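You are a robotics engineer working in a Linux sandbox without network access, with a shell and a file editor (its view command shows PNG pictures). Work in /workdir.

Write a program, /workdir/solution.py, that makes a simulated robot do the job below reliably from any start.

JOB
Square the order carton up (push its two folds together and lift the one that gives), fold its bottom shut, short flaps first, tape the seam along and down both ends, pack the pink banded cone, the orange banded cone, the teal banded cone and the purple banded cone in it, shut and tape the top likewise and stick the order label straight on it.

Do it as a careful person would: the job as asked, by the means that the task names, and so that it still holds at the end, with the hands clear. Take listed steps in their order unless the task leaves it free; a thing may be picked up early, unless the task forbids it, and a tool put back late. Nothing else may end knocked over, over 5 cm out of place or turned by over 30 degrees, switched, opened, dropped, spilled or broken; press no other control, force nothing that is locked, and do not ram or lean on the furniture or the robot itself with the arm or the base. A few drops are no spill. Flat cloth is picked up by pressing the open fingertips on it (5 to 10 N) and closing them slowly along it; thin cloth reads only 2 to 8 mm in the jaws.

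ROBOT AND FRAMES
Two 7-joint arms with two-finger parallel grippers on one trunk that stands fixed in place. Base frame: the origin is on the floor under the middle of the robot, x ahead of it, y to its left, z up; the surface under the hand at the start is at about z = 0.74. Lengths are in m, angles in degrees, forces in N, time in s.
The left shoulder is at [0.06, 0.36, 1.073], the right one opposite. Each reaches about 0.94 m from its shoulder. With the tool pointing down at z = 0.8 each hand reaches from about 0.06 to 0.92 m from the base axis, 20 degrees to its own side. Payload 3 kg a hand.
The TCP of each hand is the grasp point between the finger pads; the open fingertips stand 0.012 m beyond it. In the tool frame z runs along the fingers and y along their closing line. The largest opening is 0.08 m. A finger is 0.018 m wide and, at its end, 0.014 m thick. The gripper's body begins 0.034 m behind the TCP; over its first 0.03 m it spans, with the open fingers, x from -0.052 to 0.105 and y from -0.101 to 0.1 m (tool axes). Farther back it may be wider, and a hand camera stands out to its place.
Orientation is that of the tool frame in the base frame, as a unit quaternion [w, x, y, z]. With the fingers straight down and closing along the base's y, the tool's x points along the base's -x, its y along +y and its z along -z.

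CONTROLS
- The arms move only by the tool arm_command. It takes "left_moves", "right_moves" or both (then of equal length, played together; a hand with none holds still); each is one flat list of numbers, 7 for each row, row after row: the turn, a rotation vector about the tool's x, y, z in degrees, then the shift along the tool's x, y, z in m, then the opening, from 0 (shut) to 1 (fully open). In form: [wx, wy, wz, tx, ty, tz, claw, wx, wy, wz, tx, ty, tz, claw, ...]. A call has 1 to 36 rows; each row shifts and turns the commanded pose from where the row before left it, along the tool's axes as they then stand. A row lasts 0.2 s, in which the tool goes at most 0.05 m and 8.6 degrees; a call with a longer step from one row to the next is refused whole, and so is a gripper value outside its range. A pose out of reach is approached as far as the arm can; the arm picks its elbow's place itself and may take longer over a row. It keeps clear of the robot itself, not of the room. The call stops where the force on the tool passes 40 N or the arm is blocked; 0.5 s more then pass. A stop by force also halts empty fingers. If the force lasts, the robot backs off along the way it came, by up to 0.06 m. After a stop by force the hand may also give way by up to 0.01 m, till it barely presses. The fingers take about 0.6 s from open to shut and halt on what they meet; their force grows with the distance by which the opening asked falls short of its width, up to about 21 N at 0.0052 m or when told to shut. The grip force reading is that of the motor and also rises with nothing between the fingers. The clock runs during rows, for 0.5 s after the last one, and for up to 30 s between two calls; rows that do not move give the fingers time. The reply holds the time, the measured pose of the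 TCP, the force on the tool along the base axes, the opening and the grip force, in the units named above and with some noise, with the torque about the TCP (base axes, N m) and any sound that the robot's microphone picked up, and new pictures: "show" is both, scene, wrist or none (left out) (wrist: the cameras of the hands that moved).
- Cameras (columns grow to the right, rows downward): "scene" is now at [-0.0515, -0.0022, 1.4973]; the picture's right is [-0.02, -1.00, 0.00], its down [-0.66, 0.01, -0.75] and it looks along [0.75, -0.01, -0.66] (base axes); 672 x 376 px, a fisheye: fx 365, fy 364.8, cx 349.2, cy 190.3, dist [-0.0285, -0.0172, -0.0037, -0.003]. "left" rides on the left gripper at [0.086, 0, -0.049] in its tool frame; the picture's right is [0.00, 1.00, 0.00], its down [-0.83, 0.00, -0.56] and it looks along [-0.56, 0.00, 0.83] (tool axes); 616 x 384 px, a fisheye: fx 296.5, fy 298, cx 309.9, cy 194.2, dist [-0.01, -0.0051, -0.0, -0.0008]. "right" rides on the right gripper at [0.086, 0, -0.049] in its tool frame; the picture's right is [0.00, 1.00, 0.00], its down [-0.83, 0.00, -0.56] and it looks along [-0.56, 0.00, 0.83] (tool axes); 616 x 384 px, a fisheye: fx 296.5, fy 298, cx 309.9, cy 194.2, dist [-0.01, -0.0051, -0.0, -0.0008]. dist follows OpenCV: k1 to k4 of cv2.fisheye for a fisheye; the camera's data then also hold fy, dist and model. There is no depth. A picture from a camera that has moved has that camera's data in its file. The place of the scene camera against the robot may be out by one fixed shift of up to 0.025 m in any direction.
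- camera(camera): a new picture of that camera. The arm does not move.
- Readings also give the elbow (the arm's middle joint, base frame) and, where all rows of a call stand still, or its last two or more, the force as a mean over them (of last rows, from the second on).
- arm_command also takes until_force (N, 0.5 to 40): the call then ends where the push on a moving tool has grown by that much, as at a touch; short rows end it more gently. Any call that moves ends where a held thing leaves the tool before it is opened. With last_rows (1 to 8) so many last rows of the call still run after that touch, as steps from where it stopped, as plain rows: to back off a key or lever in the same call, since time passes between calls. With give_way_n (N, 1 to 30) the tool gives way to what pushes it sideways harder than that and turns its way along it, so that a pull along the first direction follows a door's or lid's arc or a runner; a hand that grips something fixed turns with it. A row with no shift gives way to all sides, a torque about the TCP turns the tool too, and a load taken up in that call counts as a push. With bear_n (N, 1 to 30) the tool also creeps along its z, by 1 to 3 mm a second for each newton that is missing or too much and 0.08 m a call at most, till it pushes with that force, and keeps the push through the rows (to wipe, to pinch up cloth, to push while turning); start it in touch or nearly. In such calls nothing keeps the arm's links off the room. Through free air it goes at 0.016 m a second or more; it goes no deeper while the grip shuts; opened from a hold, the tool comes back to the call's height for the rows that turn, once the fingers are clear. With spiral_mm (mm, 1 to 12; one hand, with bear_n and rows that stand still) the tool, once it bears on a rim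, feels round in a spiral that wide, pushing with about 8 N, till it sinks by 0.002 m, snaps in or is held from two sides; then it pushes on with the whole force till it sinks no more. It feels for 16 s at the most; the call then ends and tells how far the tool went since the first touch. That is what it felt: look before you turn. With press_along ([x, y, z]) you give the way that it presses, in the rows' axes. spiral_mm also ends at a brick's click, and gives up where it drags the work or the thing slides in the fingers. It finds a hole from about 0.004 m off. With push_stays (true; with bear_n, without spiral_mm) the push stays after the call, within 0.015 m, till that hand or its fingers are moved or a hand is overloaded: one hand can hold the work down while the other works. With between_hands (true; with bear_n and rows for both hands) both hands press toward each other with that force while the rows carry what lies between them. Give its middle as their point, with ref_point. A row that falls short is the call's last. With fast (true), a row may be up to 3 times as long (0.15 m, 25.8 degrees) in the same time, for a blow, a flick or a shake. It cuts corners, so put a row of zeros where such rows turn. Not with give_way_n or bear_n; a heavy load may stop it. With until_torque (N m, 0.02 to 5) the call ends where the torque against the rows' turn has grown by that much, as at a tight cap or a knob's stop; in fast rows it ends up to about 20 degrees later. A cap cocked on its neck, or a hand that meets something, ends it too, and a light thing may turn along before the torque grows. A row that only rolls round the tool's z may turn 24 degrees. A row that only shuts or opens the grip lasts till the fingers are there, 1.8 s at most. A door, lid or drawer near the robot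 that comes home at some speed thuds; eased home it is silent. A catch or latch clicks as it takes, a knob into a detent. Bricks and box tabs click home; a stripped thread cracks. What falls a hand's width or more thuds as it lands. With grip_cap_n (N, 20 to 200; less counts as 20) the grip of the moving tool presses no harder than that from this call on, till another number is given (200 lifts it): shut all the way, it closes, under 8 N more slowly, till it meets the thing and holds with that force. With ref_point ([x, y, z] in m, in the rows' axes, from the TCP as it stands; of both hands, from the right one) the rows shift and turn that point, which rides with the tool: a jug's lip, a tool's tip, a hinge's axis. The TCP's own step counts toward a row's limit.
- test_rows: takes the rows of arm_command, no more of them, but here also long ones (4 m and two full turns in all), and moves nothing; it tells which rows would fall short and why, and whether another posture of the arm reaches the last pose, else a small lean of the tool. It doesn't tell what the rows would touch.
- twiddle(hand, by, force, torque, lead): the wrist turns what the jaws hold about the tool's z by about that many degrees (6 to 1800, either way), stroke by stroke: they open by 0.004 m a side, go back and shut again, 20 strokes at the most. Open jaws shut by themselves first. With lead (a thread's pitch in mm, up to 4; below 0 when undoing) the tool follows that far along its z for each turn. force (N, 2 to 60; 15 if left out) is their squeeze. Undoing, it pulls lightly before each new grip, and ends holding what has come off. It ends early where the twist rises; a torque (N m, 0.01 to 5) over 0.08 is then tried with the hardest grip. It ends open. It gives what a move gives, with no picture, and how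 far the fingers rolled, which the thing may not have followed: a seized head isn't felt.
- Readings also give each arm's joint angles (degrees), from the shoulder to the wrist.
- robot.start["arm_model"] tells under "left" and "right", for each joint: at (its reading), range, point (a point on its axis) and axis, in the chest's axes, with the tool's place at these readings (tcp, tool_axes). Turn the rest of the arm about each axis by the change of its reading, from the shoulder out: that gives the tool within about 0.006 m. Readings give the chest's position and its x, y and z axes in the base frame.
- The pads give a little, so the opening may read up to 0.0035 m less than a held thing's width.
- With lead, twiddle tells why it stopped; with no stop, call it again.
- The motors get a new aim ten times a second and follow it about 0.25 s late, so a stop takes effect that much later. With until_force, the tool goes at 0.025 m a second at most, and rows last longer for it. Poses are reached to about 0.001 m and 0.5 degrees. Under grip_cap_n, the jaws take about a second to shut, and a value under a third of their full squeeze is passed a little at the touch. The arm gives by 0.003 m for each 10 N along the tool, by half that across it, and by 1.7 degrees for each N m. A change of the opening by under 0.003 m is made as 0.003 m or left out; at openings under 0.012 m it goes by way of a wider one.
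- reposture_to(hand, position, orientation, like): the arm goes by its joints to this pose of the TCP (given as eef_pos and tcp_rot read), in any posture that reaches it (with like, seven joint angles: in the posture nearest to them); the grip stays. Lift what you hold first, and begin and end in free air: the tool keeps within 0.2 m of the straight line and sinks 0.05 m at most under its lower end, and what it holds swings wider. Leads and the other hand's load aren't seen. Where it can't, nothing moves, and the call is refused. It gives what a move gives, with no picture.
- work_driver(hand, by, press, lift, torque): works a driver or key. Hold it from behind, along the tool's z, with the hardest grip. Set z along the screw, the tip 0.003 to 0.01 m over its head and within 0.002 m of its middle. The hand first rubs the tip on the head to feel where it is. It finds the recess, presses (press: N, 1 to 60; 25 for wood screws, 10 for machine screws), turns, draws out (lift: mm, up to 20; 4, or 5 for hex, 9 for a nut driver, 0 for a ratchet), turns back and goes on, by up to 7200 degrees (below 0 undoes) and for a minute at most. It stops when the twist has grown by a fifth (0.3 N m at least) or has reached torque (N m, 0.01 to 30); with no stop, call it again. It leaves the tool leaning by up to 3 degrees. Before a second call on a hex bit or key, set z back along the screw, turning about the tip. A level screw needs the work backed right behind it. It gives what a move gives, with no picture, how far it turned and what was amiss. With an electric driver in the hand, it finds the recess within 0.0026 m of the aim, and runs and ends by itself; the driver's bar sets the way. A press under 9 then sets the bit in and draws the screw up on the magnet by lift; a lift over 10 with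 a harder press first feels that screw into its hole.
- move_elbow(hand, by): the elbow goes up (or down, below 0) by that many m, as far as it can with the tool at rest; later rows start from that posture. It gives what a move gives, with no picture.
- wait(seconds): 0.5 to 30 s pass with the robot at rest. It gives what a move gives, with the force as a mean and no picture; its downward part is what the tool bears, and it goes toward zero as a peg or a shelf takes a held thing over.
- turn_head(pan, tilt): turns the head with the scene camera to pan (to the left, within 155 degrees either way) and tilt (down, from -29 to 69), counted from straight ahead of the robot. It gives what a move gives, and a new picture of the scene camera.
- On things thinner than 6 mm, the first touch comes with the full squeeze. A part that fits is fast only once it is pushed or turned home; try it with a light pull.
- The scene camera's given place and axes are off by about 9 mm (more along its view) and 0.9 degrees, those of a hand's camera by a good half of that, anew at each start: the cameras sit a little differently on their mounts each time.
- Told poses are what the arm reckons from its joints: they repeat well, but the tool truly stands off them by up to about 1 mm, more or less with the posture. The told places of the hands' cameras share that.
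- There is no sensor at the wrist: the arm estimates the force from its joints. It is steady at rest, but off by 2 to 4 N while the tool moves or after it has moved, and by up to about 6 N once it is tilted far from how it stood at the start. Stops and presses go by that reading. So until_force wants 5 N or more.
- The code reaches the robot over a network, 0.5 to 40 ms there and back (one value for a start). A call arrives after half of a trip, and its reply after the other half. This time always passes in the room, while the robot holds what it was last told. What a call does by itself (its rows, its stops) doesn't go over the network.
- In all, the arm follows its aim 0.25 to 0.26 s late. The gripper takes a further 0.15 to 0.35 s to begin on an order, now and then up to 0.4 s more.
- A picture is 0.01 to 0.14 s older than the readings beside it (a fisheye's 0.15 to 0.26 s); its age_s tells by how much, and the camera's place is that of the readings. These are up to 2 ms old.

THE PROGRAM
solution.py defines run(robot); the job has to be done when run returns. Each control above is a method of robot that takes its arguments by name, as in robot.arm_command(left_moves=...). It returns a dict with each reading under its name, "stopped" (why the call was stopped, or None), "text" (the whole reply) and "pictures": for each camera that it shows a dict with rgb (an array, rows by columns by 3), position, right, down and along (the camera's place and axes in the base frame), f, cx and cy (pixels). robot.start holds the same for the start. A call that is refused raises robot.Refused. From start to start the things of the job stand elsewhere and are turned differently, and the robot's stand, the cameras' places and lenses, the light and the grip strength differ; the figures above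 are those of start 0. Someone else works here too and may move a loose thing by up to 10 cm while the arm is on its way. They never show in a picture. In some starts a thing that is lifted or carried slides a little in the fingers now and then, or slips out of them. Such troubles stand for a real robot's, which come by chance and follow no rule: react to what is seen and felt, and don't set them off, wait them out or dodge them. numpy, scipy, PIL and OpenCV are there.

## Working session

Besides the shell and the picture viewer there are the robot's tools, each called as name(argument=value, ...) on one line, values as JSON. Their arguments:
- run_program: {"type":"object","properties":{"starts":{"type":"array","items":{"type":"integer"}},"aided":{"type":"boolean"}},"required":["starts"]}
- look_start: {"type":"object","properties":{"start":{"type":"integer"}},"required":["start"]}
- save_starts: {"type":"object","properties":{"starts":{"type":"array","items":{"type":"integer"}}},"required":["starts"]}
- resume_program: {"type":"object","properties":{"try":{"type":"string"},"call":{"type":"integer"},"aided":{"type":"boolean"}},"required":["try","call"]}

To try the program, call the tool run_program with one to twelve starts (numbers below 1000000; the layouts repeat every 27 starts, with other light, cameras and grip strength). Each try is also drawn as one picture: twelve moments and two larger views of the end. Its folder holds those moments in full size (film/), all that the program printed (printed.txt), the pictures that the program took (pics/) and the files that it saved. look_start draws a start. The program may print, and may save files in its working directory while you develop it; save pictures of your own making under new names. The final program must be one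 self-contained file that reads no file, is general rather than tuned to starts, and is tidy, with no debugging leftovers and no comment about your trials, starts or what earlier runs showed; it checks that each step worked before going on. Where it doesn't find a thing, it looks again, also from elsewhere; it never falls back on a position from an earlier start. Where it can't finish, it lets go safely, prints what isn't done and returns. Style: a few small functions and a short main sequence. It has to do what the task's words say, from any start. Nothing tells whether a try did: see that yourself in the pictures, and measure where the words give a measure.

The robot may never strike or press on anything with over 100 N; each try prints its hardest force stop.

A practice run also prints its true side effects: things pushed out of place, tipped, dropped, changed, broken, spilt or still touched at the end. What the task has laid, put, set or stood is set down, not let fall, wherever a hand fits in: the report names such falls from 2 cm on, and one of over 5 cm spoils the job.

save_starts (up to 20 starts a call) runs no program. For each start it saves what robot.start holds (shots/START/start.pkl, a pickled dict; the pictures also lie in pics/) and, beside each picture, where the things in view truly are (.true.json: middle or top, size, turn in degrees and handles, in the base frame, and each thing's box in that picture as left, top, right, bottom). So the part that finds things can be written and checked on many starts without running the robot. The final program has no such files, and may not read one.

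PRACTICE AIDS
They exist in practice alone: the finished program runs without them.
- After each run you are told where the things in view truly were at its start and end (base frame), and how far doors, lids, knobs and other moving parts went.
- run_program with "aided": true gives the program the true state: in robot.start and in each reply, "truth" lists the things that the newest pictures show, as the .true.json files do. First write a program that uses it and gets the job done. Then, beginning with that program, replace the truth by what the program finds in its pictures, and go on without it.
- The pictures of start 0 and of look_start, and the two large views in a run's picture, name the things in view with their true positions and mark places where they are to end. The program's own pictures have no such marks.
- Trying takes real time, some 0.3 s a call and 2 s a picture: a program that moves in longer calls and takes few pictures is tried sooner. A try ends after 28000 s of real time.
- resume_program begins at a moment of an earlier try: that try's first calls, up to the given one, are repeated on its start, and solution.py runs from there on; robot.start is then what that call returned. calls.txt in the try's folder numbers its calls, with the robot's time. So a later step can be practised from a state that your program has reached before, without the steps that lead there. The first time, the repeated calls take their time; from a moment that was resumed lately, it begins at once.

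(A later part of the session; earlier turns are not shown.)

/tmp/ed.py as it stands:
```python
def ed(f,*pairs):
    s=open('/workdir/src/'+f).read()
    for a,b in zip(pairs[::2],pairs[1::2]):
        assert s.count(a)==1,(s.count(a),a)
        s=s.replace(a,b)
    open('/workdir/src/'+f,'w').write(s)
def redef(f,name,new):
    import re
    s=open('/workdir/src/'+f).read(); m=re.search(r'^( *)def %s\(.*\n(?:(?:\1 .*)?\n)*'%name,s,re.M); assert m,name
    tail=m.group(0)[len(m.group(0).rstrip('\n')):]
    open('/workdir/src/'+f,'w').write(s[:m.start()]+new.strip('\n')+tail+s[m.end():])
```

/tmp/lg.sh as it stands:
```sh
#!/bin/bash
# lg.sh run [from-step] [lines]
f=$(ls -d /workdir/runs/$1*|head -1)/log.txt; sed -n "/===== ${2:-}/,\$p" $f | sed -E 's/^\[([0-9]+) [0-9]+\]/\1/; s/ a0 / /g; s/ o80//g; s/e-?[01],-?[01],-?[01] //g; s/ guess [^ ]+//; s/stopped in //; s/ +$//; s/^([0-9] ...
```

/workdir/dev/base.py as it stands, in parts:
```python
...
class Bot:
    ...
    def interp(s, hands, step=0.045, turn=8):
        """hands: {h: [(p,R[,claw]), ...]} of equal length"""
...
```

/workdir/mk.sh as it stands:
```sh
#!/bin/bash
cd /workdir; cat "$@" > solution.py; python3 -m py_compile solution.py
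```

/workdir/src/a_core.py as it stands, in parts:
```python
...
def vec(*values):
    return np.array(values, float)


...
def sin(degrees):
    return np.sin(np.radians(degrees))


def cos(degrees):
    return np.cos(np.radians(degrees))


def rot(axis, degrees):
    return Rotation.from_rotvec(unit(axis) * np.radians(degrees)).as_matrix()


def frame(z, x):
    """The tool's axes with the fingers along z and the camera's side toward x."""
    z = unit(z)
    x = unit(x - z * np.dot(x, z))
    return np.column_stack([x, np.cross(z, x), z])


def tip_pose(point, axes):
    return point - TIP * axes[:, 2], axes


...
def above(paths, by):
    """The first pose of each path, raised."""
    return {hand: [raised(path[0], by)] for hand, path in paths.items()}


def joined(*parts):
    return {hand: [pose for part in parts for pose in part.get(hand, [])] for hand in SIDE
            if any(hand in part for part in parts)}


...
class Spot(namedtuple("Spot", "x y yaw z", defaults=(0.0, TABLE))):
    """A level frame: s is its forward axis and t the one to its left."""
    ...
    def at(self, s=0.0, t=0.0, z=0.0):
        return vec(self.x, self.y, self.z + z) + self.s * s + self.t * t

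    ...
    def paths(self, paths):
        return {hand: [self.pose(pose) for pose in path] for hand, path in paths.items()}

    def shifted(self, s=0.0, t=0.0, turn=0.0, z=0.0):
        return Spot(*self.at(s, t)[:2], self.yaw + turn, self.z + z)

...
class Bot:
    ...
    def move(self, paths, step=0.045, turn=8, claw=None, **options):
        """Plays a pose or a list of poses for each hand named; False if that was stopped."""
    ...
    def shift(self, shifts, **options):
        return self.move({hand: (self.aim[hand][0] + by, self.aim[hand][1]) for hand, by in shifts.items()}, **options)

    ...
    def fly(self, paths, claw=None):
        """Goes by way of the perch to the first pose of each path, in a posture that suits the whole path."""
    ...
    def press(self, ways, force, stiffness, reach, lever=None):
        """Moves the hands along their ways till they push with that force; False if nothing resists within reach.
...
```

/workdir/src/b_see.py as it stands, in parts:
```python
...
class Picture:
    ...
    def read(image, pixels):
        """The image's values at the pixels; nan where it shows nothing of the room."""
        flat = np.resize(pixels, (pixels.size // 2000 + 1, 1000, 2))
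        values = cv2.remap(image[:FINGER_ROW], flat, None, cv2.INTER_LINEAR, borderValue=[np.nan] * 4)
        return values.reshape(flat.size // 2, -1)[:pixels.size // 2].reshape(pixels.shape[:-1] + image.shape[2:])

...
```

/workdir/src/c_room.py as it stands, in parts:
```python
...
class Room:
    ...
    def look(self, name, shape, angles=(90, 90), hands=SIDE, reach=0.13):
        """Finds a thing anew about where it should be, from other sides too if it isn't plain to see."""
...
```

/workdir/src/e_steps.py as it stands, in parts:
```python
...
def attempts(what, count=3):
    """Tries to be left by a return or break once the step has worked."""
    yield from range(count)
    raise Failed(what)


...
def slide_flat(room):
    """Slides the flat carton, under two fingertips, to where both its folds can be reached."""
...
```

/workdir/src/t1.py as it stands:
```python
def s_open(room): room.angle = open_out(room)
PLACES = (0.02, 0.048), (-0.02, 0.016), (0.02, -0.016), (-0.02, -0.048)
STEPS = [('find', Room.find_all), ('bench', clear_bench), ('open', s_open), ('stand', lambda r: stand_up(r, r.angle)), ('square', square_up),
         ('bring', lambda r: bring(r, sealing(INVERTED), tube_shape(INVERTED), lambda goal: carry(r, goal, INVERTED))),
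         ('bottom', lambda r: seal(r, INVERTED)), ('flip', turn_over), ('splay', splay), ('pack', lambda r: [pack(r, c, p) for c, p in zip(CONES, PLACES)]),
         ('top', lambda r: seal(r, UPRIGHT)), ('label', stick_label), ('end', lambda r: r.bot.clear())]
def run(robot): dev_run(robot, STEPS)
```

```bash
cd /workdir; cat src/b_see.py src/c_room.py
```

```text
# ---------------------------------------------------------------- pictures

HUES = {"pink": (19, 13, 0.3), "orange": (-34, 11, 0.5), "teal": (182, 35, 0.15), "purple": (55, 25, 0.18),
        "red": (-7, 11, 0.4), "tape": (-60, 12, 0.55), "card": (-63, 8, 0.28), "wood": (-46, 9, 0.15)}
WOOD = vec(4.88, 4.67, 4.44)     # log of the table's colour in neutral light
FINGER_ROW = 292                 # the fingers hide what is below this row of a hand's picture


def blur(image, width):
    return cv2.GaussianBlur(np.asarray(image, np.float32), (0, 0), width)


def level_grid(z, step, xs=(0.25, 1.0), ys=(-0.75, 0.7)):
    x, y = np.meshgrid(np.arange(*xs, step), np.arange(*ys, step), indexing="ij")
    return np.stack([x, y, np.full_like(x, z)], -1)


class Picture:
    """A fisheye picture; mount is the camera's true turn and shift from its told place, white its colour cast."""

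    def __init__(self, data, mount, white):
        self.data, self.layers = data, {}
        self.colour = (np.log(np.asarray(data["rgb"], np.float32) + 4) - white).astype(np.float32)
        axes = np.array([data["right"], data["down"], data["along"]], float).T
        self.eye = np.array(data["position"]) + axes @ mount[3:]
        self.axes = axes @ Rotation.from_rotvec(mount[:3]).as_matrix()

    def pixels(self, points):
        seen = ((np.asarray(points) - self.eye) @ self.axes).astype(np.float32)
        radius = np.hypot(seen[..., :1], seen[..., 1:2]) + 1e-9
        angle = np.minimum(np.arctan2(radius, seen[..., 2:]), 1.5)
        stretch = np.polyval(np.float32([*self.data["dist"][::-1], 1]), angle * angle)
        focal, centre = np.float32([[self.data["f"], self.data["fy"]], [self.data["cx"], self.data["cy"]]])
        return centre + focal * seen[..., :2] * (angle * stretch / radius)

    @staticmethod
    def read(image, pixels):
        """The image's values at the pixels; nan where it shows nothing of the room."""
        flat = np.resize(pixels, (pixels.size // 2000 + 1, 1000, 2))
        values = cv2.remap(image[:FINGER_ROW], flat, None, cv2.INTER_LINEAR, borderValue=[np.nan] * 4)
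        return values.reshape(flat.size // 2, -1)[:pixels.size // 2].reshape(pixels.shape[:-1] + image.shape[2:])

    def sample(self, points, name=None):
        return self.read(self.colour if name is None else self.mask(name), self.pixels(points))

    def mask(self, name):
        if name not in self.layers:
            red, green, blue = cv2.split(blur(self.colour, 0.8))
            depth, hue = cv2.cartToPolar(red - green, blue - green, angleInDegrees=True)
            if name in HUES:
                middle, width, least = HUES[name]
                mask = (np.abs((hue - middle + 180) % 360 - 180) < width) & (depth > least)
            else:
                mask = (depth < 0.2) & (green > WOOD[1] + 0.25 if name == "white" else green < WOOD[1] + 0.25)
            self.layers[name] = blur(mask, 0.8)
        return self.layers[name]

    def contrast(self, lines, width):
        """How strong an edge lies along each line (points on the last axis but one), from 0 to 1."""
        if width not in self.layers:
            self.layers[width] = [slope * width for slope in np.gradient(blur(self.colour, width), axis=(1, 0))]
        pixels = self.pixels(lines)
        along, middles = np.diff(pixels, axis=-2), (pixels[..., 1:, :] + pixels[..., :-1, :]) / 2
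        along /= np.linalg.norm(along, axis=-1, keepdims=True) + 1e-6
        rightward, downward = (self.read(slope, middles) for slope in self.layers[width])
        strength = np.linalg.norm((rightward * along[..., 1:] - downward * along[..., :1]).mean(-2), axis=-1)
        return strength / (strength + 0.1)


def grain(picture, grid, width):
    """The table's grain on the grid, how it changes with the camera's mount, and where it is seen."""
    rays, grey = grid - picture.eye, np.nan_to_num(picture.sample(grid).mean(-1))
    wood = (-rays[..., 2] > 0.6 * np.linalg.norm(rays, axis=-1)) & (np.abs(grey - WOOD.mean()) < 0.55)
    wood &= blur(np.nan_to_num(picture.sample(grid, "wood")), 1) > 0.5
    wood = ndimage.binary_erosion(wood, iterations=3)
    fine = [blur(grey * wood, w) / (blur(wood, w) + 1e-6) for w in (width, 3 * width)]
    slope = np.stack(np.gradient(fine[0] - fine[1], grid[1, 0, 0] - grid[0, 0, 0]), -1)
    pull = np.dstack([slope, -(slope * rays[..., :2]).sum(-1) / rays[..., 2]])
    change = -np.dstack([np.cross(rays, pull) @ picture.axes, pull @ picture.axes])
    return fine[0] - fine[1], change, wood & (blur(wood, 1.5 * width) > 0.9)


def calibrate(bot, shots):
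    """Finds the hand cameras' colour casts and true mounts from the table in the shots (hand, camera's data)."""
    hands, prior = list(SIDE), np.tile([1 / 0.008] * 3 + [1 / 0.005] * 3, 2) ** 2
    for hand in hands:
        table = level_grid(TABLE, 0.01, (0.45, 0.8), (-0.7, 0.5))
        colours = [Picture(data, np.zeros(6), 0).sample(table) for owner, data in shots if owner == hand]
        bot.white[hand] = np.nanmedian(colours, (0, 1, 2)) - WOOD
    for step, width in [(0.006, 1.5)] * 4 + [(0.004, 1.0)] * 5 + [(0.003, 0.8)] * 5:
        grid = level_grid(TABLE, step)
        maps = [(hands.index(hand), *grain(Picture(data, bot.mount[hand], bot.white[hand]), grid, width))
                for hand, data in shots]
        mounts = np.concatenate([bot.mount[hand] for hand in hands])
        normal, side = np.diag(prior), -prior * mounts
        for (a, fine_a, change_a, seen_a), (b, fine_b, change_b, seen_b) in combinations(maps, 2):
            both = seen_a & seen_b
            error, jacobian = (fine_a - fine_b)[both], np.zeros((both.sum(), 12))
            jacobian[:, 6 * a:6 * a + 6] += change_a[both]
            jacobian[:, 6 * b:6 * b + 6] -= change_b[both]
            weight = 0.02 / (0.012 ** 2 + error ** 2)
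            normal, side = normal + jacobian.T * weight @ jacobian, side - jacobian.T @ (weight * error)
        bot.mount.update(zip(hands, (mounts + 1.6 * np.linalg.solve(normal, side)).reshape(2, 6)))


# ---------------------------------------------------------------- shapes

FLAP, LEAFLET_SLOPE = 0.075, 0.51
UPRIGHT, INVERTED = 0.123, 0.197               # height of the upper flaps' hinges, either way up
Shape = namedtuple("Shape", "patches lines")   # points of each colour, and edges, in a thing's own frame
Fit = namedtuple("Fit", "spot angle cover sharpness")


def anneal(score, low, high, count):
    """The best (x, y, yaw, angle) between low and high by score(tries, size), where size shrinks from 1."""
    random = np.random.default_rng(1)
    tries = random.uniform(low, high, (count, 4))
    for size in 0.72 ** np.arange(13):
        best = tries[np.argsort(-score(tries, size))[:int(4 + 50 * size)]]
        steps = random.normal(size=(420, 4)) * [0.012, 0.012, 8, 12] * size
        tries = np.vstack([best, np.clip(np.resize(best, steps.shape) + steps, low, high)])
        tries[-80:, 3] = random.uniform(low[3], high[3], 80)
    return best[0]


def spread_out(points, tries):
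    """Points of a thing's own frame at each of the tries."""
    turns = Rotation.from_euler("z", -tries[:, 2:3], degrees=True).as_matrix()
    return (points @ turns + np.insert(tries[:, None, :2], 2, TABLE, -1)).astype(np.float32)


def match(pictures, shapes, tries, width):
    """Score, colour cover and edge sharpness of tries of a shape that is given at the angles 0, 90 and 180."""
    along, across = cos(tries[:, 3]), sin(tries[:, 3])
    weights = np.column_stack([1 + along - across, 2 * across, 1 - along - across]) / 2

    def placed(parts):
        points = (weights @ np.reshape(parts, (3, -1))).reshape(len(tries), -1, 3)
        return spread_out(points, tries).reshape((len(tries),) + np.shape(parts)[1:])

    def tally(values, even):
        seen = (~np.isnan(values)).sum((0, 2))
        return np.nansum(values - even, (0, 2)) / values.shape[2], np.nansum(values, (0, 2)) / np.maximum(seen, 1)

    patches = {name: placed([shape.patches[name] for shape in shapes]) for name in shapes[0].patches}
    score, cover = np.mean([tally(np.array([picture.sample(points, name) for picture in pictures]), 0.25)
                            for name, points in patches.items()], 0)
    if not width:
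        return score, cover, 0 * cover
    lines = placed([shape.lines for shape in shapes])
    edge, sharpness = tally(np.array([picture.contrast(lines, width) for picture in pictures]), 0.2)
    return score * min(1, width / 4) + 2 * edge, cover, sharpness


def locate(pictures, shape, guess, spread, angles=(0, 0)):
    """Where shape(angle) best fits the pictures, within spread (x, y, yaw) of the guess."""
    shapes = [shape(angle) for angle in (0, 90, 180)]
    low, high = vec(*vec(*guess[:3]) - spread, angles[0]), vec(*vec(*guess[:3]) + spread, angles[1])

    def score(tries, size):
        return match(pictures, shapes, tries, 0 if size == 1 else 4 if size > 0.3 else 2 if size > 0.1 else 1)[0]

    best = anneal(score, low, high, int(np.clip(np.prod((high - low) / [0.02, 0.02, 20, 30] + 1), 1500, 9000)))
    _, cover, sharpness = match(pictures, shapes, best[None], 1)
    return Fit(Spot(*best[:3]), best[3], cover[0], sharpness[0])


def outline(*corners, piece=0.04):
    """A run of straight edges, cut into lines of four points."""
    lines = []
    for a, b in zip(corners, corners[1:]):
        knots = np.linspace(a, b, max(1, round(np.linalg.norm(np.subtract(a, b)) / piece)) + 1)
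        lines += [np.linspace(p, q, 4) for p, q in zip(knots, knots[1:])]
    return lines


def ring(centre, radius, count=8):
    angles = np.arange(count)[:, None] * 360 / count
    return centre + radius * (X * cos(angles) + Y * sin(angles))


def circle(centre, radius):
    points = ring(centre, radius, 18)
    return [np.roll(points, -n, 0)[:4] for n in range(0, 18, 3)]


def lattice(xs, ys, z):
    return [vec(x, y, z) for x in xs for y in ys]


def rectangle(xs, ys, z):
    return outline(*[vec(xs[i], ys[j], z) for i, j in ((0, 0), (1, 0), (1, 1), (0, 1), (0, 0))])


def cone_shape(colour):
    yarn = np.vstack([ring(Z * 0.084, 0.013), ring(Z * 0.07, 0.014), ring(Z * 0.008, 0.018)])
    return lambda _: Shape({colour: yarn}, circle(Z * 0.085, 0.0165) + circle(Z * 0.095, 0.004))


def gun_shape(_):
    """The tape gun on its side, from the middle of its roller."""
    hub = vec(-0.105, 0.0588, 0.055)
    return Shape({"red": [*ring(hub, 0.028), *lattice(np.linspace(-0.27, -0.18, 4), (0.027, 0.039), 0.04)]},
                 circle(hub, 0.038) + circle(hub, 0.0535) + rectangle((-0.292, -0.166), (0.022, 0.044), 0.042))


def label_shape(_):
    """The label on its feeder."""
    white = lattice((-0.05, -0.038, 0, 0.025, 0.05), (-0.032, 0.032), 0.075)
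    slate = lattice((-0.015, 0.02, 0.05), (-0.049, 0.049), 0.075) + lattice([0.07], (-0.04, 0, 0.04), 0.075)
    return Shape({"white": white, "slate": slate}, rectangle((-0.057, 0.057), (-0.038, 0.038), 0.075))


def leaflet_shape(_):
    """The standing leaflet's face, from the middle of its foot."""
    def face(t, height):
        return vec(LEAFLET_SLOPE * height, t, height)
    white = [face(t, 0.006) for t in np.linspace(-0.2, 0.2, 9)] + [face(t, h) for t in (-0.2, 0.2) for h in (0.05, 0.1, 0.15)]
    table = lattice([-0.012], np.linspace(-0.2, 0.2, 9), 0) + lattice([0], (-0.225, 0.225), 0)
    return Shape({"white": white, "wood": table},
                 outline(face(-0.21, 0.2), face(-0.21, 0), face(0.21, 0), face(0.21, 0.2)))


def table_shape(_):
    """The table's front edge."""
    return Shape({"wood": lattice((0.01, 0.03, 0.06), np.linspace(-0.7, 0.45, 12), 0)},
                 outline(-0.7 * Y, 0.45 * Y, piece=0.06))


def lying_shape(angle):
    """The carton on its long wall, opened by that angle, from the middle of its flat outline."""
    left = vec(0, 0.182, 0.003)
    ridge = left + 0.152 * (Z * sin(angle) - Y * cos(angle)) + Z * 0.004
    right = ridge - Y * 0.212
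    card = [a + (b - a) * k + X * s for a, b in ((left, ridge), (ridge, right)) for k in (0.08, 0.5, 0.92)
            for s in (-0.125, -0.04, 0.04, 0.125)]
    rim = [corner + X * s for s, corners in ((0.135, (left, ridge, right)), (-0.135, (right, ridge, left))) for corner in corners]
    return Shape({"card": card}, outline(*rim, rim[0]))


def corners(angle, height, out=0.0):
    """The corners of the standing carton whose walls meet at that angle."""
    across = X * cos(angle) + Y * sin(angle)
    return [X * (0.107 + out) * s + across * (0.077 + out) * t + Z * height for s, t in ((1, 1), (-1, 1), (-1, -1), (1, -1))]


def walls(angle, height):
    """The standing carton's upright folds and its foot."""
    foot = corners(angle, 0, 0.001)
    card = [corner + Z * z for corner in corners(angle, 0, -0.015) for z in (0.02, height / 2, height - 0.02)]
    posts = [line for corner in foot for line in outline(corner, corner + Z * height, piece=0.06)]
    return Shape({"card": card}, outline(*foot, foot[0], piece=0.07) + posts)


def tube_shape(top):
    """The carton on end with its flaps straight up, its walls meeting at the angle."""
    def shape(angle):
        a, b, c, d = corners(angle, top + FLAP)
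        card, lines = walls(angle, top)
        for start, end, lower in ((a, b, 0), (b, c, 0.004), (c, d, 0), (d, a, 0.004)):
            lines = lines + outline(start * 0.98 + end * 0.02 - Z * lower, end * 0.98 + start * 0.02 - Z * lower, piece=0.1)
        return Shape(card, lines)
    return shape


def flaps_shape(top, out):
    """The squared carton with its short (out is X) or long (out is Y) upper flaps folded inward by the angle."""
    def shape(angle):
        (card, lines), rim = walls(90, top), corners(90, top + 0.001, 0.001)
        lines = lines + outline(*rim, rim[0], piece=0.07)
        for way in (out, -out):
            hinge = way * [0.107, 0.077, 0] + Z * (top - 0.004 * abs(way[0]))
            along, flap = np.cross(Z, way) * [0.104, 0.073, 0], FLAP * (Z * cos(angle) - way * sin(angle))
            lines = lines + outline(hinge + along, hinge + along + flap, hinge - along + flap, hinge - along)
        return Shape(card, lines)
    return shape


def shut_shape(top):
    """The carton with its upper flaps shut."""
    card, lines = walls(90, top)
    rim = corners(90, top + 0.001, 0.001)
    return lambda _: Shape(card, lines + outline(*rim, rim[0]))


def stuck_shape(_):
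    """The label on the carton's top."""
    white = lattice((-0.05, -0.038, 0, 0.025, 0.05), (-0.032, 0.032), UPRIGHT + 0.003)
    return Shape({"white": white}, rectangle((-0.057, 0.057), (-0.038, 0.038), UPRIGHT + 0.003))


# ---------------------------------------------------------------- the room

CONES = ("pink", "orange", "teal", "purple")
SEARCH = {"edge": (table_shape, (0.42, 0, 0), (0.18, 0, 0)), "leaflet": (leaflet_shape, (0.85, 0.1, 0), (0.22, 0.3, 25)),
          "gun": (gun_shape, (0.72, 0.3, 0), (0.25, 0.3, 40)), "label": (label_shape, (0.68, -0.1, 0), (0.27, 0.4, 45)),
          "carton": (lambda _: lying_shape(2), (0.6, 0.1, 0), (0.25, 0.3, 45)),
          **{colour: (cone_shape(colour), (0.6, -0.1, 0), (0.35, 0.65, 0)) for colour in CONES}}
BLOCKS = {"edge": [(-1, -0.025, -2, 2, -1, -0.04)], "leaflet": [(0, 0.3, -0.21, 0.21, -1, 0.268)],
          "gun": [(-0.295, -0.15, 0.01, 0.06, -1, 0.046), (-0.16, -0.05, 0.004, 0.114, -1, 0.058),
                  (-0.06, 0.012, -0.012, 0.04, -1, 0.058)],
          "label": [(-0.034, 0.086, -0.059, 0.059, -1, 0.076), (-0.057, 0, -0.038, 0.038, 0.065, 0.076)],
          "lane": [(-0.2, -0.04, -0.11, 0.06, -1, -0.04)],
          **{colour: [(-0.021, 0.021, -0.021, 0.021, -1, 0.095)] for colour in CONES}}
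HAND = np.vstack([lattice((-0.01, 0.01), (-0.056, 0.056), TIP), lattice((-0.024, 0.024), np.linspace(-0.1, 0.1, 7), -0.034),
                  lattice([-0.052], (-0.035, 0, 0.035), -0.045), lattice([0.086], (-0.025, 0.025), -0.049),
                  lattice([0.105], (-0.025, 0.025), -0.067), ring(-0.13 * Z, 0.05, 6), ring(-0.22 * Z, 0.06, 6)])


def clear_fit(fit):
    return fit.cover > 0.5 and fit.sharpness > 0.3


def swept(paths, body=HAND):
    return np.vstack([point + body @ axes.T for path in paths.values() for point, axes in path])


class Room:
    """Where each thing was last seen, and the search for places with room to work."""

    def __init__(self, bot):
        self.bot, self.spots, self.pictures = bot, {}, []

    def survey(self, shift):
        """Pictures of the whole table, from three sides with each hand, as (hand, camera's data)."""
        views, shots = {}, []
        for hand, side in SIDE.items():
            eyes = [((0.43, 0.25, 1.27), (0.64, 0.22), X), ((0.55, 0.42, 1.2), (0.58, 0.15), -Y * side),
                    ((0.5, 0.12, 1.16), (0.62, 0.32), X * 0.6 + Y * side * 0.8)]
            views[hand] = [view_pose((vec(*eye) + shift) * [1, side, 1], (vec(*target, TABLE) + shift) * [1, side, 1], down)
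                           for eye, target, down in (eyes if side > 0 else [eyes[0], eyes[2], eyes[1]])]
        self.bot.fly(views, claw=1)
        for poses in zip(*views.values()):
            self.bot.move(dict(zip(views, poses)))
            shots += [(hand, self.bot.picture(hand).data) for hand in SIDE]
        return shots

    def find_all(self):
        for shift in (vec(0, 0, 0), vec(0.08, 0.1, 0), vec(-0.04, 0.05, 0.03)):
            shots = self.survey(shift)
            if not self.spots:
                calibrate(self.bot, shots)
            pictures = [Picture(data, self.bot.mount[hand], self.bot.white[hand]) for hand, data in shots]
            fits = {name: locate(pictures, *search) for name, search in SEARCH.items() if name not in self.spots}
            self.spots.update({name: fit.spot for name, fit in fits.items() if clear_fit(fit)})
            if len(self.spots) == len(SEARCH):
                self.pictures = pictures
                return
        raise Failed("not found: " + ", ".join(set(SEARCH) - set(self.spots)))

    def look(self, name, shape, angles=(90, 90), hands=SIDE, reach=0.13):
        """Finds a thing anew about where it should be, from other sides too if it isn't plain to see."""
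        guess, pictures = self.spots[name], []
        for back, aside in ((0.08, 0.22), (0.0, 0.3), (0.18, 0.16)):
            self.bot.fly({hand: view_pose(vec(guess.x - back, guess.y + aside * SIDE[hand], 1.25),
                                          vec(guess.x + 0.06, guess.y, 0.85), X) for hand in hands})
            pictures += [self.bot.picture(hand) for hand in hands]
            fit = locate(pictures, shape, guess, (reach, reach, 40), angles)
            if clear_fit(fit):
                self.spots[name], self.pictures = fit.spot, pictures
                return fit
        raise Failed("the " + name + " is not to be seen as it should be")

    def approach(self, name, hand, hover, shape=None):
        """Takes the hand to hover(spot) over a thing and follows it till it is seen to stay there."""
        shape = shape or SEARCH[name][0]
        for _ in range(5):
            spot = self.spots[name]
            self.bot.move({hand: hover(spot)})
            fit = locate([self.bot.picture(hand)], shape, spot, (0.12, 0.12, 0 if name in CONES else 30))
            if not clear_fit(fit):
                self.look(name, shape, hands=[hand], reach=0.25)
                self.bot.fly({hand: hover(self.spots[name])})
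                continue
            self.spots[name] = fit.spot
            if fit.spot.near(spot, 0.008, 4):
                return fit.spot
        raise Failed("the " + name + " doesn't stay in sight")

    def gaps(self, points, without=()):
        """For each block that stands on the table, how near the points (last axis but one) come to it."""
        gaps = []
        for name, blocks in BLOCKS.items():
            if name in self.spots and name not in without:
                s, t, z = np.moveaxis(self.spots[name].local(points).astype(np.float32), -1, 0)
                if name == "leaflet":
                    s = s - LEAFLET_SLOPE * np.maximum(z, 0)
                gaps += [reduce(np.maximum, (s0 - s, s - s1, t0 - t, t - t1, z0 - z, z - z1)).min(-1)
                         for s0, s1, t0, t1, z0, z1 in blocks]
        return np.array(gaps)

    def crowding(self, tries, body):
        """How tight it is for the body's points at each try: about 1 where something touches."""
        return np.exp(np.minimum(-self.gaps(spread_out(body, tries), CONES) / 0.009, 5)).sum(0)

    def strain(self, tries, paths):
        """How near the paths at each try come to the arms' reach, near or far: about 1 at its end."""
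        cost = 0
        for hand, path in paths.items():
            wrists = spread_out(np.array([point - 0.21 * axes[:, 2] for point, axes in path]), tries)
            reach = np.linalg.norm(wrists - self.bot.arms[hand].points[1], axis=-1)
            beyond = np.max([0.255 - reach, reach - 0.81, 0.17 - wrists[..., 0]], (0, 2))
            cost += np.exp(np.minimum(beyond / 0.015, 5))
        return cost

    def plan(self, need, wish, slid=None):
        """The spot near the wished one that best meets a need, and the cost of any spot; slid is pushed there."""
        body = np.unique(np.round(np.vstack([need.body, swept(need.paths)]) / 0.004), axis=0) * 0.004

        def cost(tries):
            total = self.crowding(tries, body) + self.strain(tries, need.paths)
            for part in () if slid is None else (0.25, 0.5, 0.75):
                total += self.crowding(tries * part + vec(*wish[:3], 0) * (1 - part), slid) / 3
            return total + np.linalg.norm((tries[:, :3] - wish[:3]) / [0.5, 0.5, 150], axis=1)

        best = anneal(lambda tries, _: -cost(tries), vec(0.38, -0.2, need.yaws[0], 0), vec(0.7, 0.21, need.yaws[1], 0), 4000)
        return Spot(*best[:3]), lambda spot: cost(vec(*spot[:3], 0)[None])[0]
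```

```bash
cd /workdir; cat > /tmp/e1.py <<'EOF'
exec(open('/tmp/ed.py').read())
redef('d_paths.py','fold_paths','''
def fold_paths(angles, gap):
    """Fingertips against the flat carton's two folds, the right one raised by each of the angles.

    The fingers lean so that the left ones push only the lower sheet and the right ones only the upper."""
    def tip(side, t, z, lean):
        axes = rot(X, lean) @ frame(-Z, Y * side)
        return tip_pose(vec(0, t, z) + 0.009 * axes[:, 0], axes)

    right = []
    for angle in angles:
        palm, lean = max(0, 0.039 - 0.06 * cos(angle) / sin(angle)), np.interp(angle, (12, 45), (-8, 0))
        height = 0.002 + 0.15 * (sin(angle) - sin(2)) - 0.004 * max(0, angle - 50) / 30
        right.append(tip(-1, 0.15 * (1 - cos(angle)) - 0.183 - gap - palm, height, lean))
    return {"left": [tip(1, 0.183 + gap, 0.002, -4)] * len(right), "right": right}
''')
redef('e_steps.py','open_out','''
def open_out(room):
    """Pushes the flat carton's folds together and lifts the right one, easing the push as the carton opens."""
    bot = room.bot
    for _ in attempts("the carton would not open", 4):
        spot = slide_flat(room)
        ready, touch = spot.paths(fold_paths([2], 0.01)), spot.paths(fold_paths([2], 0))
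        bot.fly(joined(above(ready, 0.12), ready, spot.paths(fold_paths([80], 0))), claw=1)
        bot.move(above(ready, 0.02))
        if bot.move(ready, until_force=10) and bot.move(touch, step=0.004) and \\
                bot.press({"left": -spot.t, "right": spot.t}, 35, 2900, 0.03):
            pushed = Spot(*(spot.at() + bot.aim["right"][0] - touch["right"][0][0])[:2], spot.yaw)
            stages = (((4, 6), 0, 0.001), ((10, 14), 0.003, 0.002), ((20, 30, 40, 50, 60, 65, 70, 75, 80), 0.009, 0.005), ((55,), 0.044, 0.008))
            all(bot.move({"right": pushed.paths(fold_paths(angles, ease))["right"]}, step=step) for angles, ease, step in stages)
        bot.shift({"left": spot.t * 0.02, "right": -spot.t * 0.02}, step=0.01)
        room.spots["carton"] = spot.shifted(t=-0.008)
        angle = room.look("carton", lying_shape, (2, 60)).angle
        if angle > 24:
            return angle
''')
EOF
python3 /tmp/e1.py; ./mk.sh src/[a-z]_*.py src/dbg.py src/t1.py; ls runs | tail -5
```

```text
065_start101
065_start102
065_start103
066_start103
067_start103
```

run_program(starts=[101,102,103], aided=true)

```text
start 101: the program ran to its end; ended at 433 s after 263 calls; force stops 2, the hardest at 44 N; side effects: none; picture: runs/068_start101/film.png
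truly, at the start (base frame, m): pink banded cone middle [0.502, -0.121, 0.787], turned -145.0 degrees; order carton inside top [0.454, 0.202, 0.818], turned -76.0 degrees; orange banded cone middle [0.49, -0.202, 0.787], turned 15.0 degrees; teal banded cone middle [0.394, -0.083, 0.787], turned 59.0 degrees; purple banded cone middle [0.563, -0.231, 0.787], turned -97.0 degrees; order label middle [0.658, -0.116, 0.815], turned -76.0 degrees; order carton left wall middle [0.499, 0.245, 0.748], turned to 2.0 degrees (shut 90.0, open 0.0); order carton left top flap middle [0.591, 0.269, 0.748], turned to 0.0 degrees (shut 90.0, open 0.0); order carton front top flap middle [0.603, 0.241, 0.742], turned to 0.0 degrees (shut 90.0, open 0.0); order carton left bottom flap middle [0.407, 0.222, 0.748], turned to 0.0 degrees (shut 90.0, open 0.0); order carton back wall middle [0.544, 0.071, 0.751], turned to 178.0 degrees (shut 90.0, open 0.0); order carton front bottom flap middle [0.411, 0.192, 0.742], turned to 0.0 degrees (shut 90.0, open 0.0); label feeder middle [0.683, -0.109, 0.777], turned -76.0 degrees; order carton back top flap middle [0.64, 0.095, 0.751], turned to 0.0 degrees (shut 90.0, open 0.0); order carton back bottom flap middle [0.448, 0.046, 0.751], turned to 0.0 degrees (shut 90.0, open 0.0); order carton right wall middle [0.552, 0.042, 0.744], turned to 2.0 degrees (shut 90.0, open 0.0)
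truly, at the end (base frame, m): order carton middle [0.565, 0.135, 0.876], turned -171.0 degrees; pink banded cone middle [0.556, -0.572, 0.787], turned -145.0 degrees; order carton inside top [0.578, 0.059, 0.931], turned -171.0 degrees; orange banded cone middle [0.516, -0.473, 0.787], turned 15.0 degrees; teal banded cone middle [0.627, -0.471, 0.787], turned 60.0 degrees; purple banded cone middle [0.406, -0.472, 0.787], turned -97.0 degrees; order label middle [0.658, -0.116, 0.815], turned -76.0 degrees; order carton back bottom flap middle [0.556, -0.019, 0.975], turned to -0.2 degrees (shut 90.0, open 0.0); order carton back wall middle [0.556, -0.019, 0.876], turned to 103.5 degrees (shut 90.0, open 0.0); order carton right bottom flap middle [0.455, 0.041, 0.971], turned to 0.1 degrees (shut 90.0, open 0.0); order carton left bottom flap middle [0.666, 0.075, 0.971], turned to 0.0 degrees (shut 90.0, open 0.0); order carton front bottom flap middle [0.565, 0.135, 0.975], turned to 0.2 degrees (shut 90.0, open 0.0); order carton right wall middle [0.455, 0.041, 0.876], turned to 76.5 degrees (shut 90.0, open 0.0); order carton left wall middle [0.666, 0.075, 0.876], turned to 76.5 degrees (shut 90.0, open 0.0); order carton back top flap middle [0.556, -0.018, 0.778], turned to 0.3 degrees (shut 90.0, open 0.0); order carton right top flap middle [0.456, 0.041, 0.782], turned to 1.1 degrees (shut 90.0, open 0.0)
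truly, parts that move: order carton left wall turns from 90 (shut) to 0 (open) degrees: 2 at the start, 2 to 135 on the way, 76.5 at the end; order carton left top flap turns from 90 (shut) to 0 (open) degrees: 0 at the start, -1.3 to 0 on the way, -1.3 at the end; order carton front top flap turns from 90 (shut) to 0 (open) degrees: 0 at the start, 0 to 1.4 on the way, 1.1 at the end; order carton left bottom flap turns from 90 (shut) to 0 (open) degrees: 0 at the start, 0 to 0 on the way, 0 at the end; order carton back wall turns from 90 (shut) to 0 (open) degrees: 178 at the start, 45 to 178 on the way, 103.5 at the end; order carton front bottom flap turns from 90 (shut) to 0 (open) degrees: 0 at the start, 0 to 0.2 on the way, 0.2 at the end; order carton back top flap turns from 90 (shut) to 0 (open) degrees: 0 at the start, -0.8 to 0.3 on the way, 0.3 at the end; order carton back bottom flap turns from 90 (shut) to 0 (open) degrees: 0 at the start, -15.2 to 0 on the way, -0.2 at the end
again the flat carton could not be slid into the open
again the flat carton could not be slid into the open
again the carton would not open
again the carton would not stay square
again the carton could not be brought to a good place
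again the carton could not be brought to a good place
again the carton could not be brought to a good place
FAILED bring Failed('the carton could not be brought to a good place')

start 102: the program ran to its end; ended at 539 s after 337 calls; force stops 4, the hardest at 41 N; side effects: none; picture: runs/068_start102/film.png
truly, at the start (base frame, m): pink banded cone middle [0.405, -0.046, 0.787], turned 34.0 degrees; order carton inside top [0.528, 0.203, 0.819], turned -77.0 degrees; orange banded cone middle [0.43, -0.168, 0.787], turned 174.0 degrees; teal banded cone middle [0.486, -0.083, 0.787], turned 156.0 degrees; purple banded cone middle [0.667, -0.254, 0.787], turned -117.0 degrees; order label middle [0.693, -0.098, 0.815], turned -80.0 degrees; order carton left wall middle [0.575, 0.245, 0.748], turned to 2.0 degrees (shut 90.0, open 0.0); order carton left top flap middle [0.667, 0.266, 0.748], turned to 0.0 degrees (shut 90.0, open 0.0); red tape gun middle [0.606, 0.437, 0.769], turned 4.0 degrees; order carton front top flap middle [0.678, 0.238, 0.742], turned to -0.0 degrees (shut 90.0, open 0.0); order carton left bottom flap middle [0.482, 0.223, 0.748], turned to 0.0 degrees (shut 90.0, open 0.0); order carton front bottom flap middle [0.485, 0.193, 0.742], turned to -0.0 degrees (shut 90.0, open 0.0); order carton back wall middle [0.616, 0.069, 0.751], turned to 178.0 degrees (shut 90.0, open 0.0); order carton back top flap middle [0.712, 0.092, 0.751], turned to 0.0 degrees (shut 90.0, open 0.0); order carton back bottom flap middle [0.52, 0.047, 0.751], turned to 0.0 degrees (shut 90.0, open 0.0); order carton right wall middle [0.623, 0.04, 0.744], turned to 2.0 degrees (shut 90.0, open 0.0)
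truly, at the end (base frame, m): order carton middle [0.561, 0.141, 0.876], turned -169.0 degrees; pink banded cone middle [0.414, -0.47, 0.787], turned 34.0 degrees; order carton inside top [0.576, 0.066, 0.931], turned -169.0 degrees; orange banded cone middle [0.524, -0.471, 0.787], turned 173.0 degrees; teal banded cone middle [0.633, -0.47, 0.787], turned 156.0 degrees; purple banded cone middle [0.483, -0.569, 0.787], turned -117.0 degrees; order label middle [0.693, -0.098, 0.815], turned -80.0 degrees; order carton back bottom flap middle [0.561, -0.014, 0.975], turned to -2.3 degrees (shut 90.0, open 0.0); order carton back wall middle [0.561, -0.012, 0.876], turned to 101.8 degrees (shut 90.0, open 0.0); order carton right bottom flap middle [0.456, 0.044, 0.971], turned to -0.0 degrees (shut 90.0, open 0.0); order carton left bottom flap middle [0.666, 0.085, 0.971], turned to 0.0 degrees (shut 90.0, open 0.0); order carton front bottom flap middle [0.561, 0.141, 0.975], turned to 0.3 degrees (shut 90.0, open 0.0); order carton right wall middle [0.456, 0.043, 0.876], turned to 78.2 degrees (shut 90.0, open 0.0); order carton left wall middle [0.666, 0.085, 0.876], turned to 78.2 degrees (shut 90.0, open 0.0); order carton back top flap middle [0.561, -0.013, 0.778], turned to -0.1 degrees (shut 90.0, open 0.0); order carton right top flap middle [0.457, 0.044, 0.782], turned to 1.0 degrees (shut 90.0, open 0.0)
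truly, parts that move: order carton left wall turns from 90 (shut) to 0 (open) degrees: 2 at the start, 2 to 135 on the way, 78.2 at the end; order carton left top flap turns from 90 (shut) to 0 (open) degrees: 0 at the start, -1.3 to 0 on the way, -1.3 at the end; order carton front top flap turns from 90 (shut) to 0 (open) degrees: -0 at the start, -0 to 1.3 on the way, 1 at the end; order carton left bottom flap turns from 90 (shut) to 0 (open) degrees: 0 at the start, 0 to 0 on the way, 0 at the end; order carton front bottom flap turns from 90 (shut) to 0 (open) degrees: -0 at the start, -0 to 0.3 on the way, 0.3 at the end; order carton back wall turns from 90 (shut) to 0 (open) degrees: 178 at the start, 45 to 178 on the way, 101.8 at the end; order carton back top flap turns from 90 (shut) to 0 (open) degrees: 0 at the start, -1 to 0 on the way, -0.1 at the end; order carton back bottom flap turns from 90 (shut) to 0 (open) degrees: 0 at the start, -17.3 to 0 on the way, -2.3 at the end
again the flat carton could not be slid into the open
again the flat carton could not be slid into the open
again the carton would not open
again the carton would not open
again the flat carton could not be slid into the open
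again the carton would not open
again the carton would not stay square
again the carton could not be brought to a good place
again the carton could not be brought to a good place
again the carton could not be brought to a good place
FAILED bring Failed('the carton could not be brought to a good place')

start 103: the program ran to its end; ended at 227 s after 152 calls; force stops 0; side effects: order carton back is still touched; order carton left is still touched; picture: runs/068_start103/film.png
truly, at the start (base frame, m): pink banded cone middle [0.479, -0.284, 0.787], turned -75.0 degrees; order carton inside top [0.538, 0.113, 0.818], turned -88.0 degrees; orange banded cone middle [0.443, -0.189, 0.787], turned 71.0 degrees; teal banded cone middle [0.77, 0.071, 0.787], turned -177.0 degrees; purple banded cone middle [0.43, -0.1, 0.787], turned -58.0 degrees; order label middle [0.642, -0.22, 0.815], turned -114.0 degrees; label feeder middle [0.666, -0.231, 0.777], turned -114.0 degrees; order carton right bottom flap middle [0.504, -0.069, 0.744], turned to -0.0 degrees (shut 90.0, open 0.0); order carton left wall middle [0.591, 0.145, 0.748], turned to 2.0 degrees (shut 90.0, open 0.0); order carton back bottom flap middle [0.499, -0.039, 0.751], turned to 0.0 degrees (shut 90.0, open 0.0); order carton left bottom flap middle [0.496, 0.141, 0.748], turned to 0.0 degrees (shut 90.0, open 0.0); order carton right wall middle [0.599, -0.065, 0.744], turned to 2.0 degrees (shut 90.0, open 0.0); red tape gun middle [0.637, 0.325, 0.769], turned -3.0 degrees; order carton left top flap middle [0.686, 0.149, 0.748], turned to 0.0 degrees (shut 90.0, open 0.0); order carton back wall middle [0.598, -0.035, 0.751], turned to 178.0 degrees (shut 90.0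, open 0.0); order carton front bottom flap middle [0.493, 0.111, 0.742], turned to 0.0 degrees (shut 90.0, open 0.0)
truly, at the end (base frame, m): pink banded cone middle [0.523, -0.47, 0.787], turned -75.0 degrees; order carton inside top [0.47, 0.125, 0.818], turned -99.0 degrees; orange banded cone middle [0.633, -0.469, 0.787], turned 71.0 degrees; teal banded cone middle [0.563, -0.57, 0.787], turned -178.0 degrees; purple banded cone middle [0.443, -0.54, 0.787], turned -58.0 degrees; order label middle [0.642, -0.22, 0.815], turned -114.0 degrees; order carton back wall middle [0.5, -0.032, 0.751], turned to 178.0 degrees (shut 90.0, open 0.0); order carton left wall middle [0.529, 0.146, 0.748], turned to 2.0 degrees (shut 90.0, open 0.0); order carton right wall middle [0.495, -0.062, 0.744], turned to 2.0 degrees (shut 90.0, open 0.0); order carton front top flap middle [0.622, 0.1, 0.742], turned to 0.0 degrees (shut 90.0, open 0.0); order carton front bottom flap middle [0.427, 0.132, 0.742], turned to 0.1 degrees (shut 90.0, open 0.0); order carton back top flap middle [0.597, -0.048, 0.751], turned to 0.0 degrees (shut 90.0, open 0.0); order carton back bottom flap middle [0.402, -0.016, 0.751], turned to 0.0 degrees (shut 90.0, open 0.0); order carton left top flap middle [0.623, 0.13, 0.748], turned to 0.0 degrees (shut 90.0, open 0.0); order carton left bottom flap middle [0.435, 0.161, 0.748], turned to 0.0 degrees (shut 90.0, open 0.0); label feeder middle [0.666, -0.231, 0.777], turned -114.0 degrees
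truly, parts that move: order carton right bottom flap turns from 90 (shut) to 0 (open) degrees: -0 at the start, -0 to -0 on the way, -0 at the end; order carton left wall turns from 90 (shut) to 0 (open) degrees: 2 at the start, 2 to 2 on the way, 2 at the end; order carton back bottom flap turns from 90 (shut) to 0 (open) degrees: 0 at the start, 0 to 0 on the way, 0 at the end; order carton left bottom flap turns from 90 (shut) to 0 (open) degrees: 0 at the start, 0 to 0 on the way, 0 at the end; order carton right wall turns from 90 (shut) to 0 (open) degrees: 2 at the start, 2 to 2 on the way, 2 at the end; order carton left top flap turns from 90 (shut) to 0 (open) degrees: 0 at the start, 0 to 0 on the way, 0 at the end; order carton back wall turns from 90 (shut) to 0 (open) degrees: 178 at the start, 178 to 178 on the way, 178 at the end; order carton front bottom flap turns from 90 (shut) to 0 (open) degrees: 0 at the start, 0 to 0.1 on the way, 0.1 at the end
again the flat carton could not be slid into the open
again the flat carton could not be slid into the open
again the flat carton could not be slid into the open
again the flat carton could not be slid into the open
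FAILED open Failed('the flat carton could not be slid into the open')
```

```bash
cd /workdir; /tmp/lg.sh 068_start101 open 130 | cut -c1-150
```

```text
===== open after call 71
  fit slide_flat/look [11, 12] card 524,147,14.2 a90 c1.00 s0.58 true 526,144,104.5 lw=2
  plan open_out/slide_flat 495,141,-11.4 cost 1.30 here 2.84
83 open_out/slide_flat | l 524,148,770 F0,1,2
84 slide_flat/press | l 524,148,765 F1,1,2
85 slide_flat/press | l 524,148,765 e0,0,4 F-2,4,10
86 slide_flat/press | l 524,148,765 e0,0,4 F-2,4,10
87 slide_flat/press | l 525,148,765 e0,0,5 F-3,3,13
88 open_out/slide_flat | l 497,141,765 e3,0,5 a1 F4,1,10
AGAIN the flat carton could not be slid into the open
  fit slide_flat/look [13, 14] card 497,142,-1.8 a90 c0.99 s0.57 true ? bw=178 lw=2
  plan open_out/slide_flat 502,72,-28.0 cost 0.87 here 1.73
100 open_out/slide_flat | l 497,142,769 F2,1,1
101 slide_flat/press | l 496,142,766 F2,0,1
102 slide_flat/press | l 497,142,765 e0,0,4 F0,0,8
103 slide_flat/press | l 497,142,765 e0,0,5 a1 F-2,1,13
104 open_out/slide_flat | l 503,74,765 e1,2,5 F2,7,12
AGAIN the flat carton could not be slid into the open
  fit slide_flat/look [15, 16] card 501,71,-27.7 a90 c1.00 s0.59 true ?
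  plan open_out/slide_flat 504,69,-28.0 cost 0.39 here 0.41
117 s_open/open_out | l 596,250,774 F0,2,0 | r 408,-106,774 F1,1,-1
118 s_open/open_out | l 596,251,753 F1,1,1 | r 408,-106,754 F-1,1,-1
119 s_open/open_out | l 590,242,753 F2,3,2 | r 413,-97,755 F-1,0,-1
120 open_out/press | l 589,239,755 e4,8,2 a1 F11,20,0 | r 415,-94,753 e-4,-8,-2 a1 F-11,-20,4
121 open_out/press | l 590,240,755 e6,13,2 a1 F1,3,-1 | r 414,-95,754 e-6,-13,-1 a2 F-2,-1,0 STOP row 2 (right hand): the force on the tool passed its
122 open_out/press | l 589,240,756 e5,11,1 a1 F14,25,-2 | r 415,-94,754 e-5,-10,0 a1 F-17,-28,13
123 open_out/press | l 589,240,757 e6,13,1 a1 F1,2,0 | r 415,-94,754 e-7,-13,0 a1 F-2,-2,1 STOP row 1 (right hand): the force on the tool passed its l
124 s_open/open_out | l 599,258,757 F1,1,0 | r 406,-112,754 F1,1,2
  fit open_out/look [17, 18] card 503,73,-28.2 a3 c1.00 s0.59 true ?
AGAIN the carton would not open
  fit slide_flat/look [19, 20] card 503,73,-28.1 a90 c1.00 s0.58 true ?
  plan open_out/slide_flat 504,69,-28.0 cost 0.40 here 0.43
145 s_open/open_out | l 599,252,774 F3,0,0 | r 409,-104,776 F-1,1,1
146 s_open/open_out | l 598,252,753 F2,2,1 | r 409,-104,756 F-1,0,0
147 s_open/open_out | l 594,243,753 F1,1,0 | r 414,-95,756 F-2,0,-2
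148 open_out/press | l 593,241,756 e4,8,2 a1 F9,19,1 | r 416,-92,754 e-3,-8,-2 a1 F-11,-18,3
149 open_out/press | l 593,241,756 e7,13,3 a1 F15,29,0 | r 416,-92,754 e-5,-12,-2 a1 F-17,-31,8
150 open_out/<genexpr> | r 417,-90,762 e-5,-12,-4 a2 F-16,-28,1
151 open_out/<genexpr> | r 417,-89,784 e-5,-11,-3 a1 F-16,-26,3
152 open_out/<genexpr> | r 462,-6,892 e0,-2,0 F-2,-6,1
153 open_out/<genexpr> | r 431,-63,872 F-2,0,0
154 s_open/open_out | l 596,246,753 F1,2,0 | r 422,-81,872 F-1,0,-2
  fit open_out/look [21, 22] card 497,60,-28.9 a34 c0.95 s0.58 true 528,57,61.9 bw=146 lw=34 rw=34
===== stand after call 162
  plan stand_up 544,58,9.3 cost 0.21 here 13.04
  plan stand_up 544,58,-10.0 cost 0.00 here 0.73
166 stand_up | r 393,113,837 F-2,0,0 o48
167 stand_up | r 394,113,837 F-1,0,2 o4
168 stand_up | r 524,41,1008 F0,0,-1 o3
169 stand_up | r 584,21,1017 F-1,-1,-1 o3
170 stand_up | r 584,21,999 e0,0,9 a1 F-1,-2,3 o3 STOP row 1 (right hand): the force on the tool changed by as muc
171 stand_up | r 584,21,999 a1 F0,-1,1 o40
172 stand_up | r 583,21,1058 a1 F-1,0,0 o40
===== square after call 172
  fit square_up/look [23, 24] card 557,54,65.1 a28 c0.63 s0.42 true 556,52,65.7 bw=151 lw=29 rw=29
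  plan square_up 557,54,-28.0 cost 0.01 here 149.67
185 square_up | l 609,280,903 F3,-1,3 o0 | r 505,-172,903 F-4,1,0 o0
186 square_up | l 601,246,902 F4,1,3 o0 | r 513,-138,903 F-2,1,0 o0
187 square_up | l 594,216,902 F3,5,5 o0 | r 519,-108,902 F-2,-2,-1 o0
188 square_up | l 581,161,902 F5,3,4 o0 | r 532,-53,902 F-2,-1,-2 o0
189 square_up | l 608,151,902 F4,1,3 o0 | r 505,-43,902 F-3,-2,0 o0
190 square_up | l 600,135,902 e3,6,0 a1 F10,11,2 o0 | r 516,-26,902 e-1,-4,-1 F-6,-10,3 o0
191 square_up | l 649,228,902 F4,0,2 o0 | r 465,-119,902 F-1,0,-1 o0
AGAIN the carton would not stay square
  fit square_up/look [25, 26] card 558,57,27.2 a89 c0.70 s0.39 true 557,55,27.3 bw=90 lw=90 rw=90
===== bring after call 199
  fit bring/look [27, 28] card 558,57,26.6 a90 c0.75 s0.39 true 557,55,27.3 bw=90 lw=90 rw=90
  plan bring 544,58,9.3 cost 0.21 here 127.63
211 bring/carry | r 592,-12,994 F0,0,1 o56
212 bring/carry | r 592,-12,993 F0,0,0 o3
213 bring/carry | r 557,-19,1019 F1,-2,-2 o3
214 bring/carry | r 557,-19,994 F0,-1,1 o3
215 bring/carry | r 557,-19,994 F0,-1,1 o40
AGAIN the carton could not be brought to a good place
  fit bring/look [29, 30] card 561,62,1.0 a90 c0.93 s0.35 true 556,58,9.2 bw=98 lw=82 rw=82
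  plan bring 544,58,9.3 cost 0.21 here 1.17
227 bring/carry | r 563,-15,994 F1,0,-1 o56
228 bring/carry | r 563,-15,994 F2,0,-1 o3
229 bring/carry | r 557,-19,1018 F0,-1,-1 o3
230 bring/carry | r 556,-19,994 F0,-2,0 o3
231 bring/carry | r 556,-19,994 F0,-1,-1 o40
AGAIN the carton could not be brought to a good place
  fit bring/look [31, 32] card 551,76,-3.0 a90 c0.84 s0.32 true 551,56,9.2 bw=100 lw=80 rw=80
  plan bring 544,58,9.3 cost 0.21 here 1.59
243 bring/carry | r 547,-1,994 F1,1,-1 o56
244 bring/carry | r 547,-2,994 F0,1,-1 o3
245 bring/carry | r 556,-18,1019 F0,0,-1 o3
246 bring/carry | r 557,-19,994 F0,0,-2 o3
247 bring/carry | r 557,-19,994 F0,-1,-2 o40
AGAIN the carton could not be brought to a good place
  fit bring/look [33, 34] card 567,75,-4.0 a90 c0.87 s0.33 true 563,58,9.2 bw=102 lw=78 rw=78
  plan bring 544,58,9.3 cost 0.21 here 5.16
259 bring/carry | r 562,-2,994 F1,-3,0 o56
260 bring/carry | r 563,-2,994 F1,-2,0 o3
261 bring/carry | r 557,-18,1019 F0,1,-3 o3
262 bring/carry | r 558,-18,994 F0,-2,-1 o3
263 bring/carry | r 558,-18,994 F0,-1,-1 o40
^^^^^^^^^^^^^^^^^^^^^^^^^^^^^^^^^^^^^^^^^^^^^^^^^^^^
  File "solution.py", line 1047, in bring
    for _ in attempts("the carton could not be brought to a good place", 4):
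             ~~~~~~~~^^^^^^^^^^^^^^^^^^^^^^^^^^^^^^^^^^^^^^^^^^^^^^^^^^^^^^
  File "solution.py", line 1340, in attempts
    for k in _attempts(what, count):
             ~~~~~~~~~^^^^^^^^^^^^^
  File "solution.py", line 861, in attempts
    raise Failed(what)
<run_path>.Failed: the carton could not be brought to a good place
```

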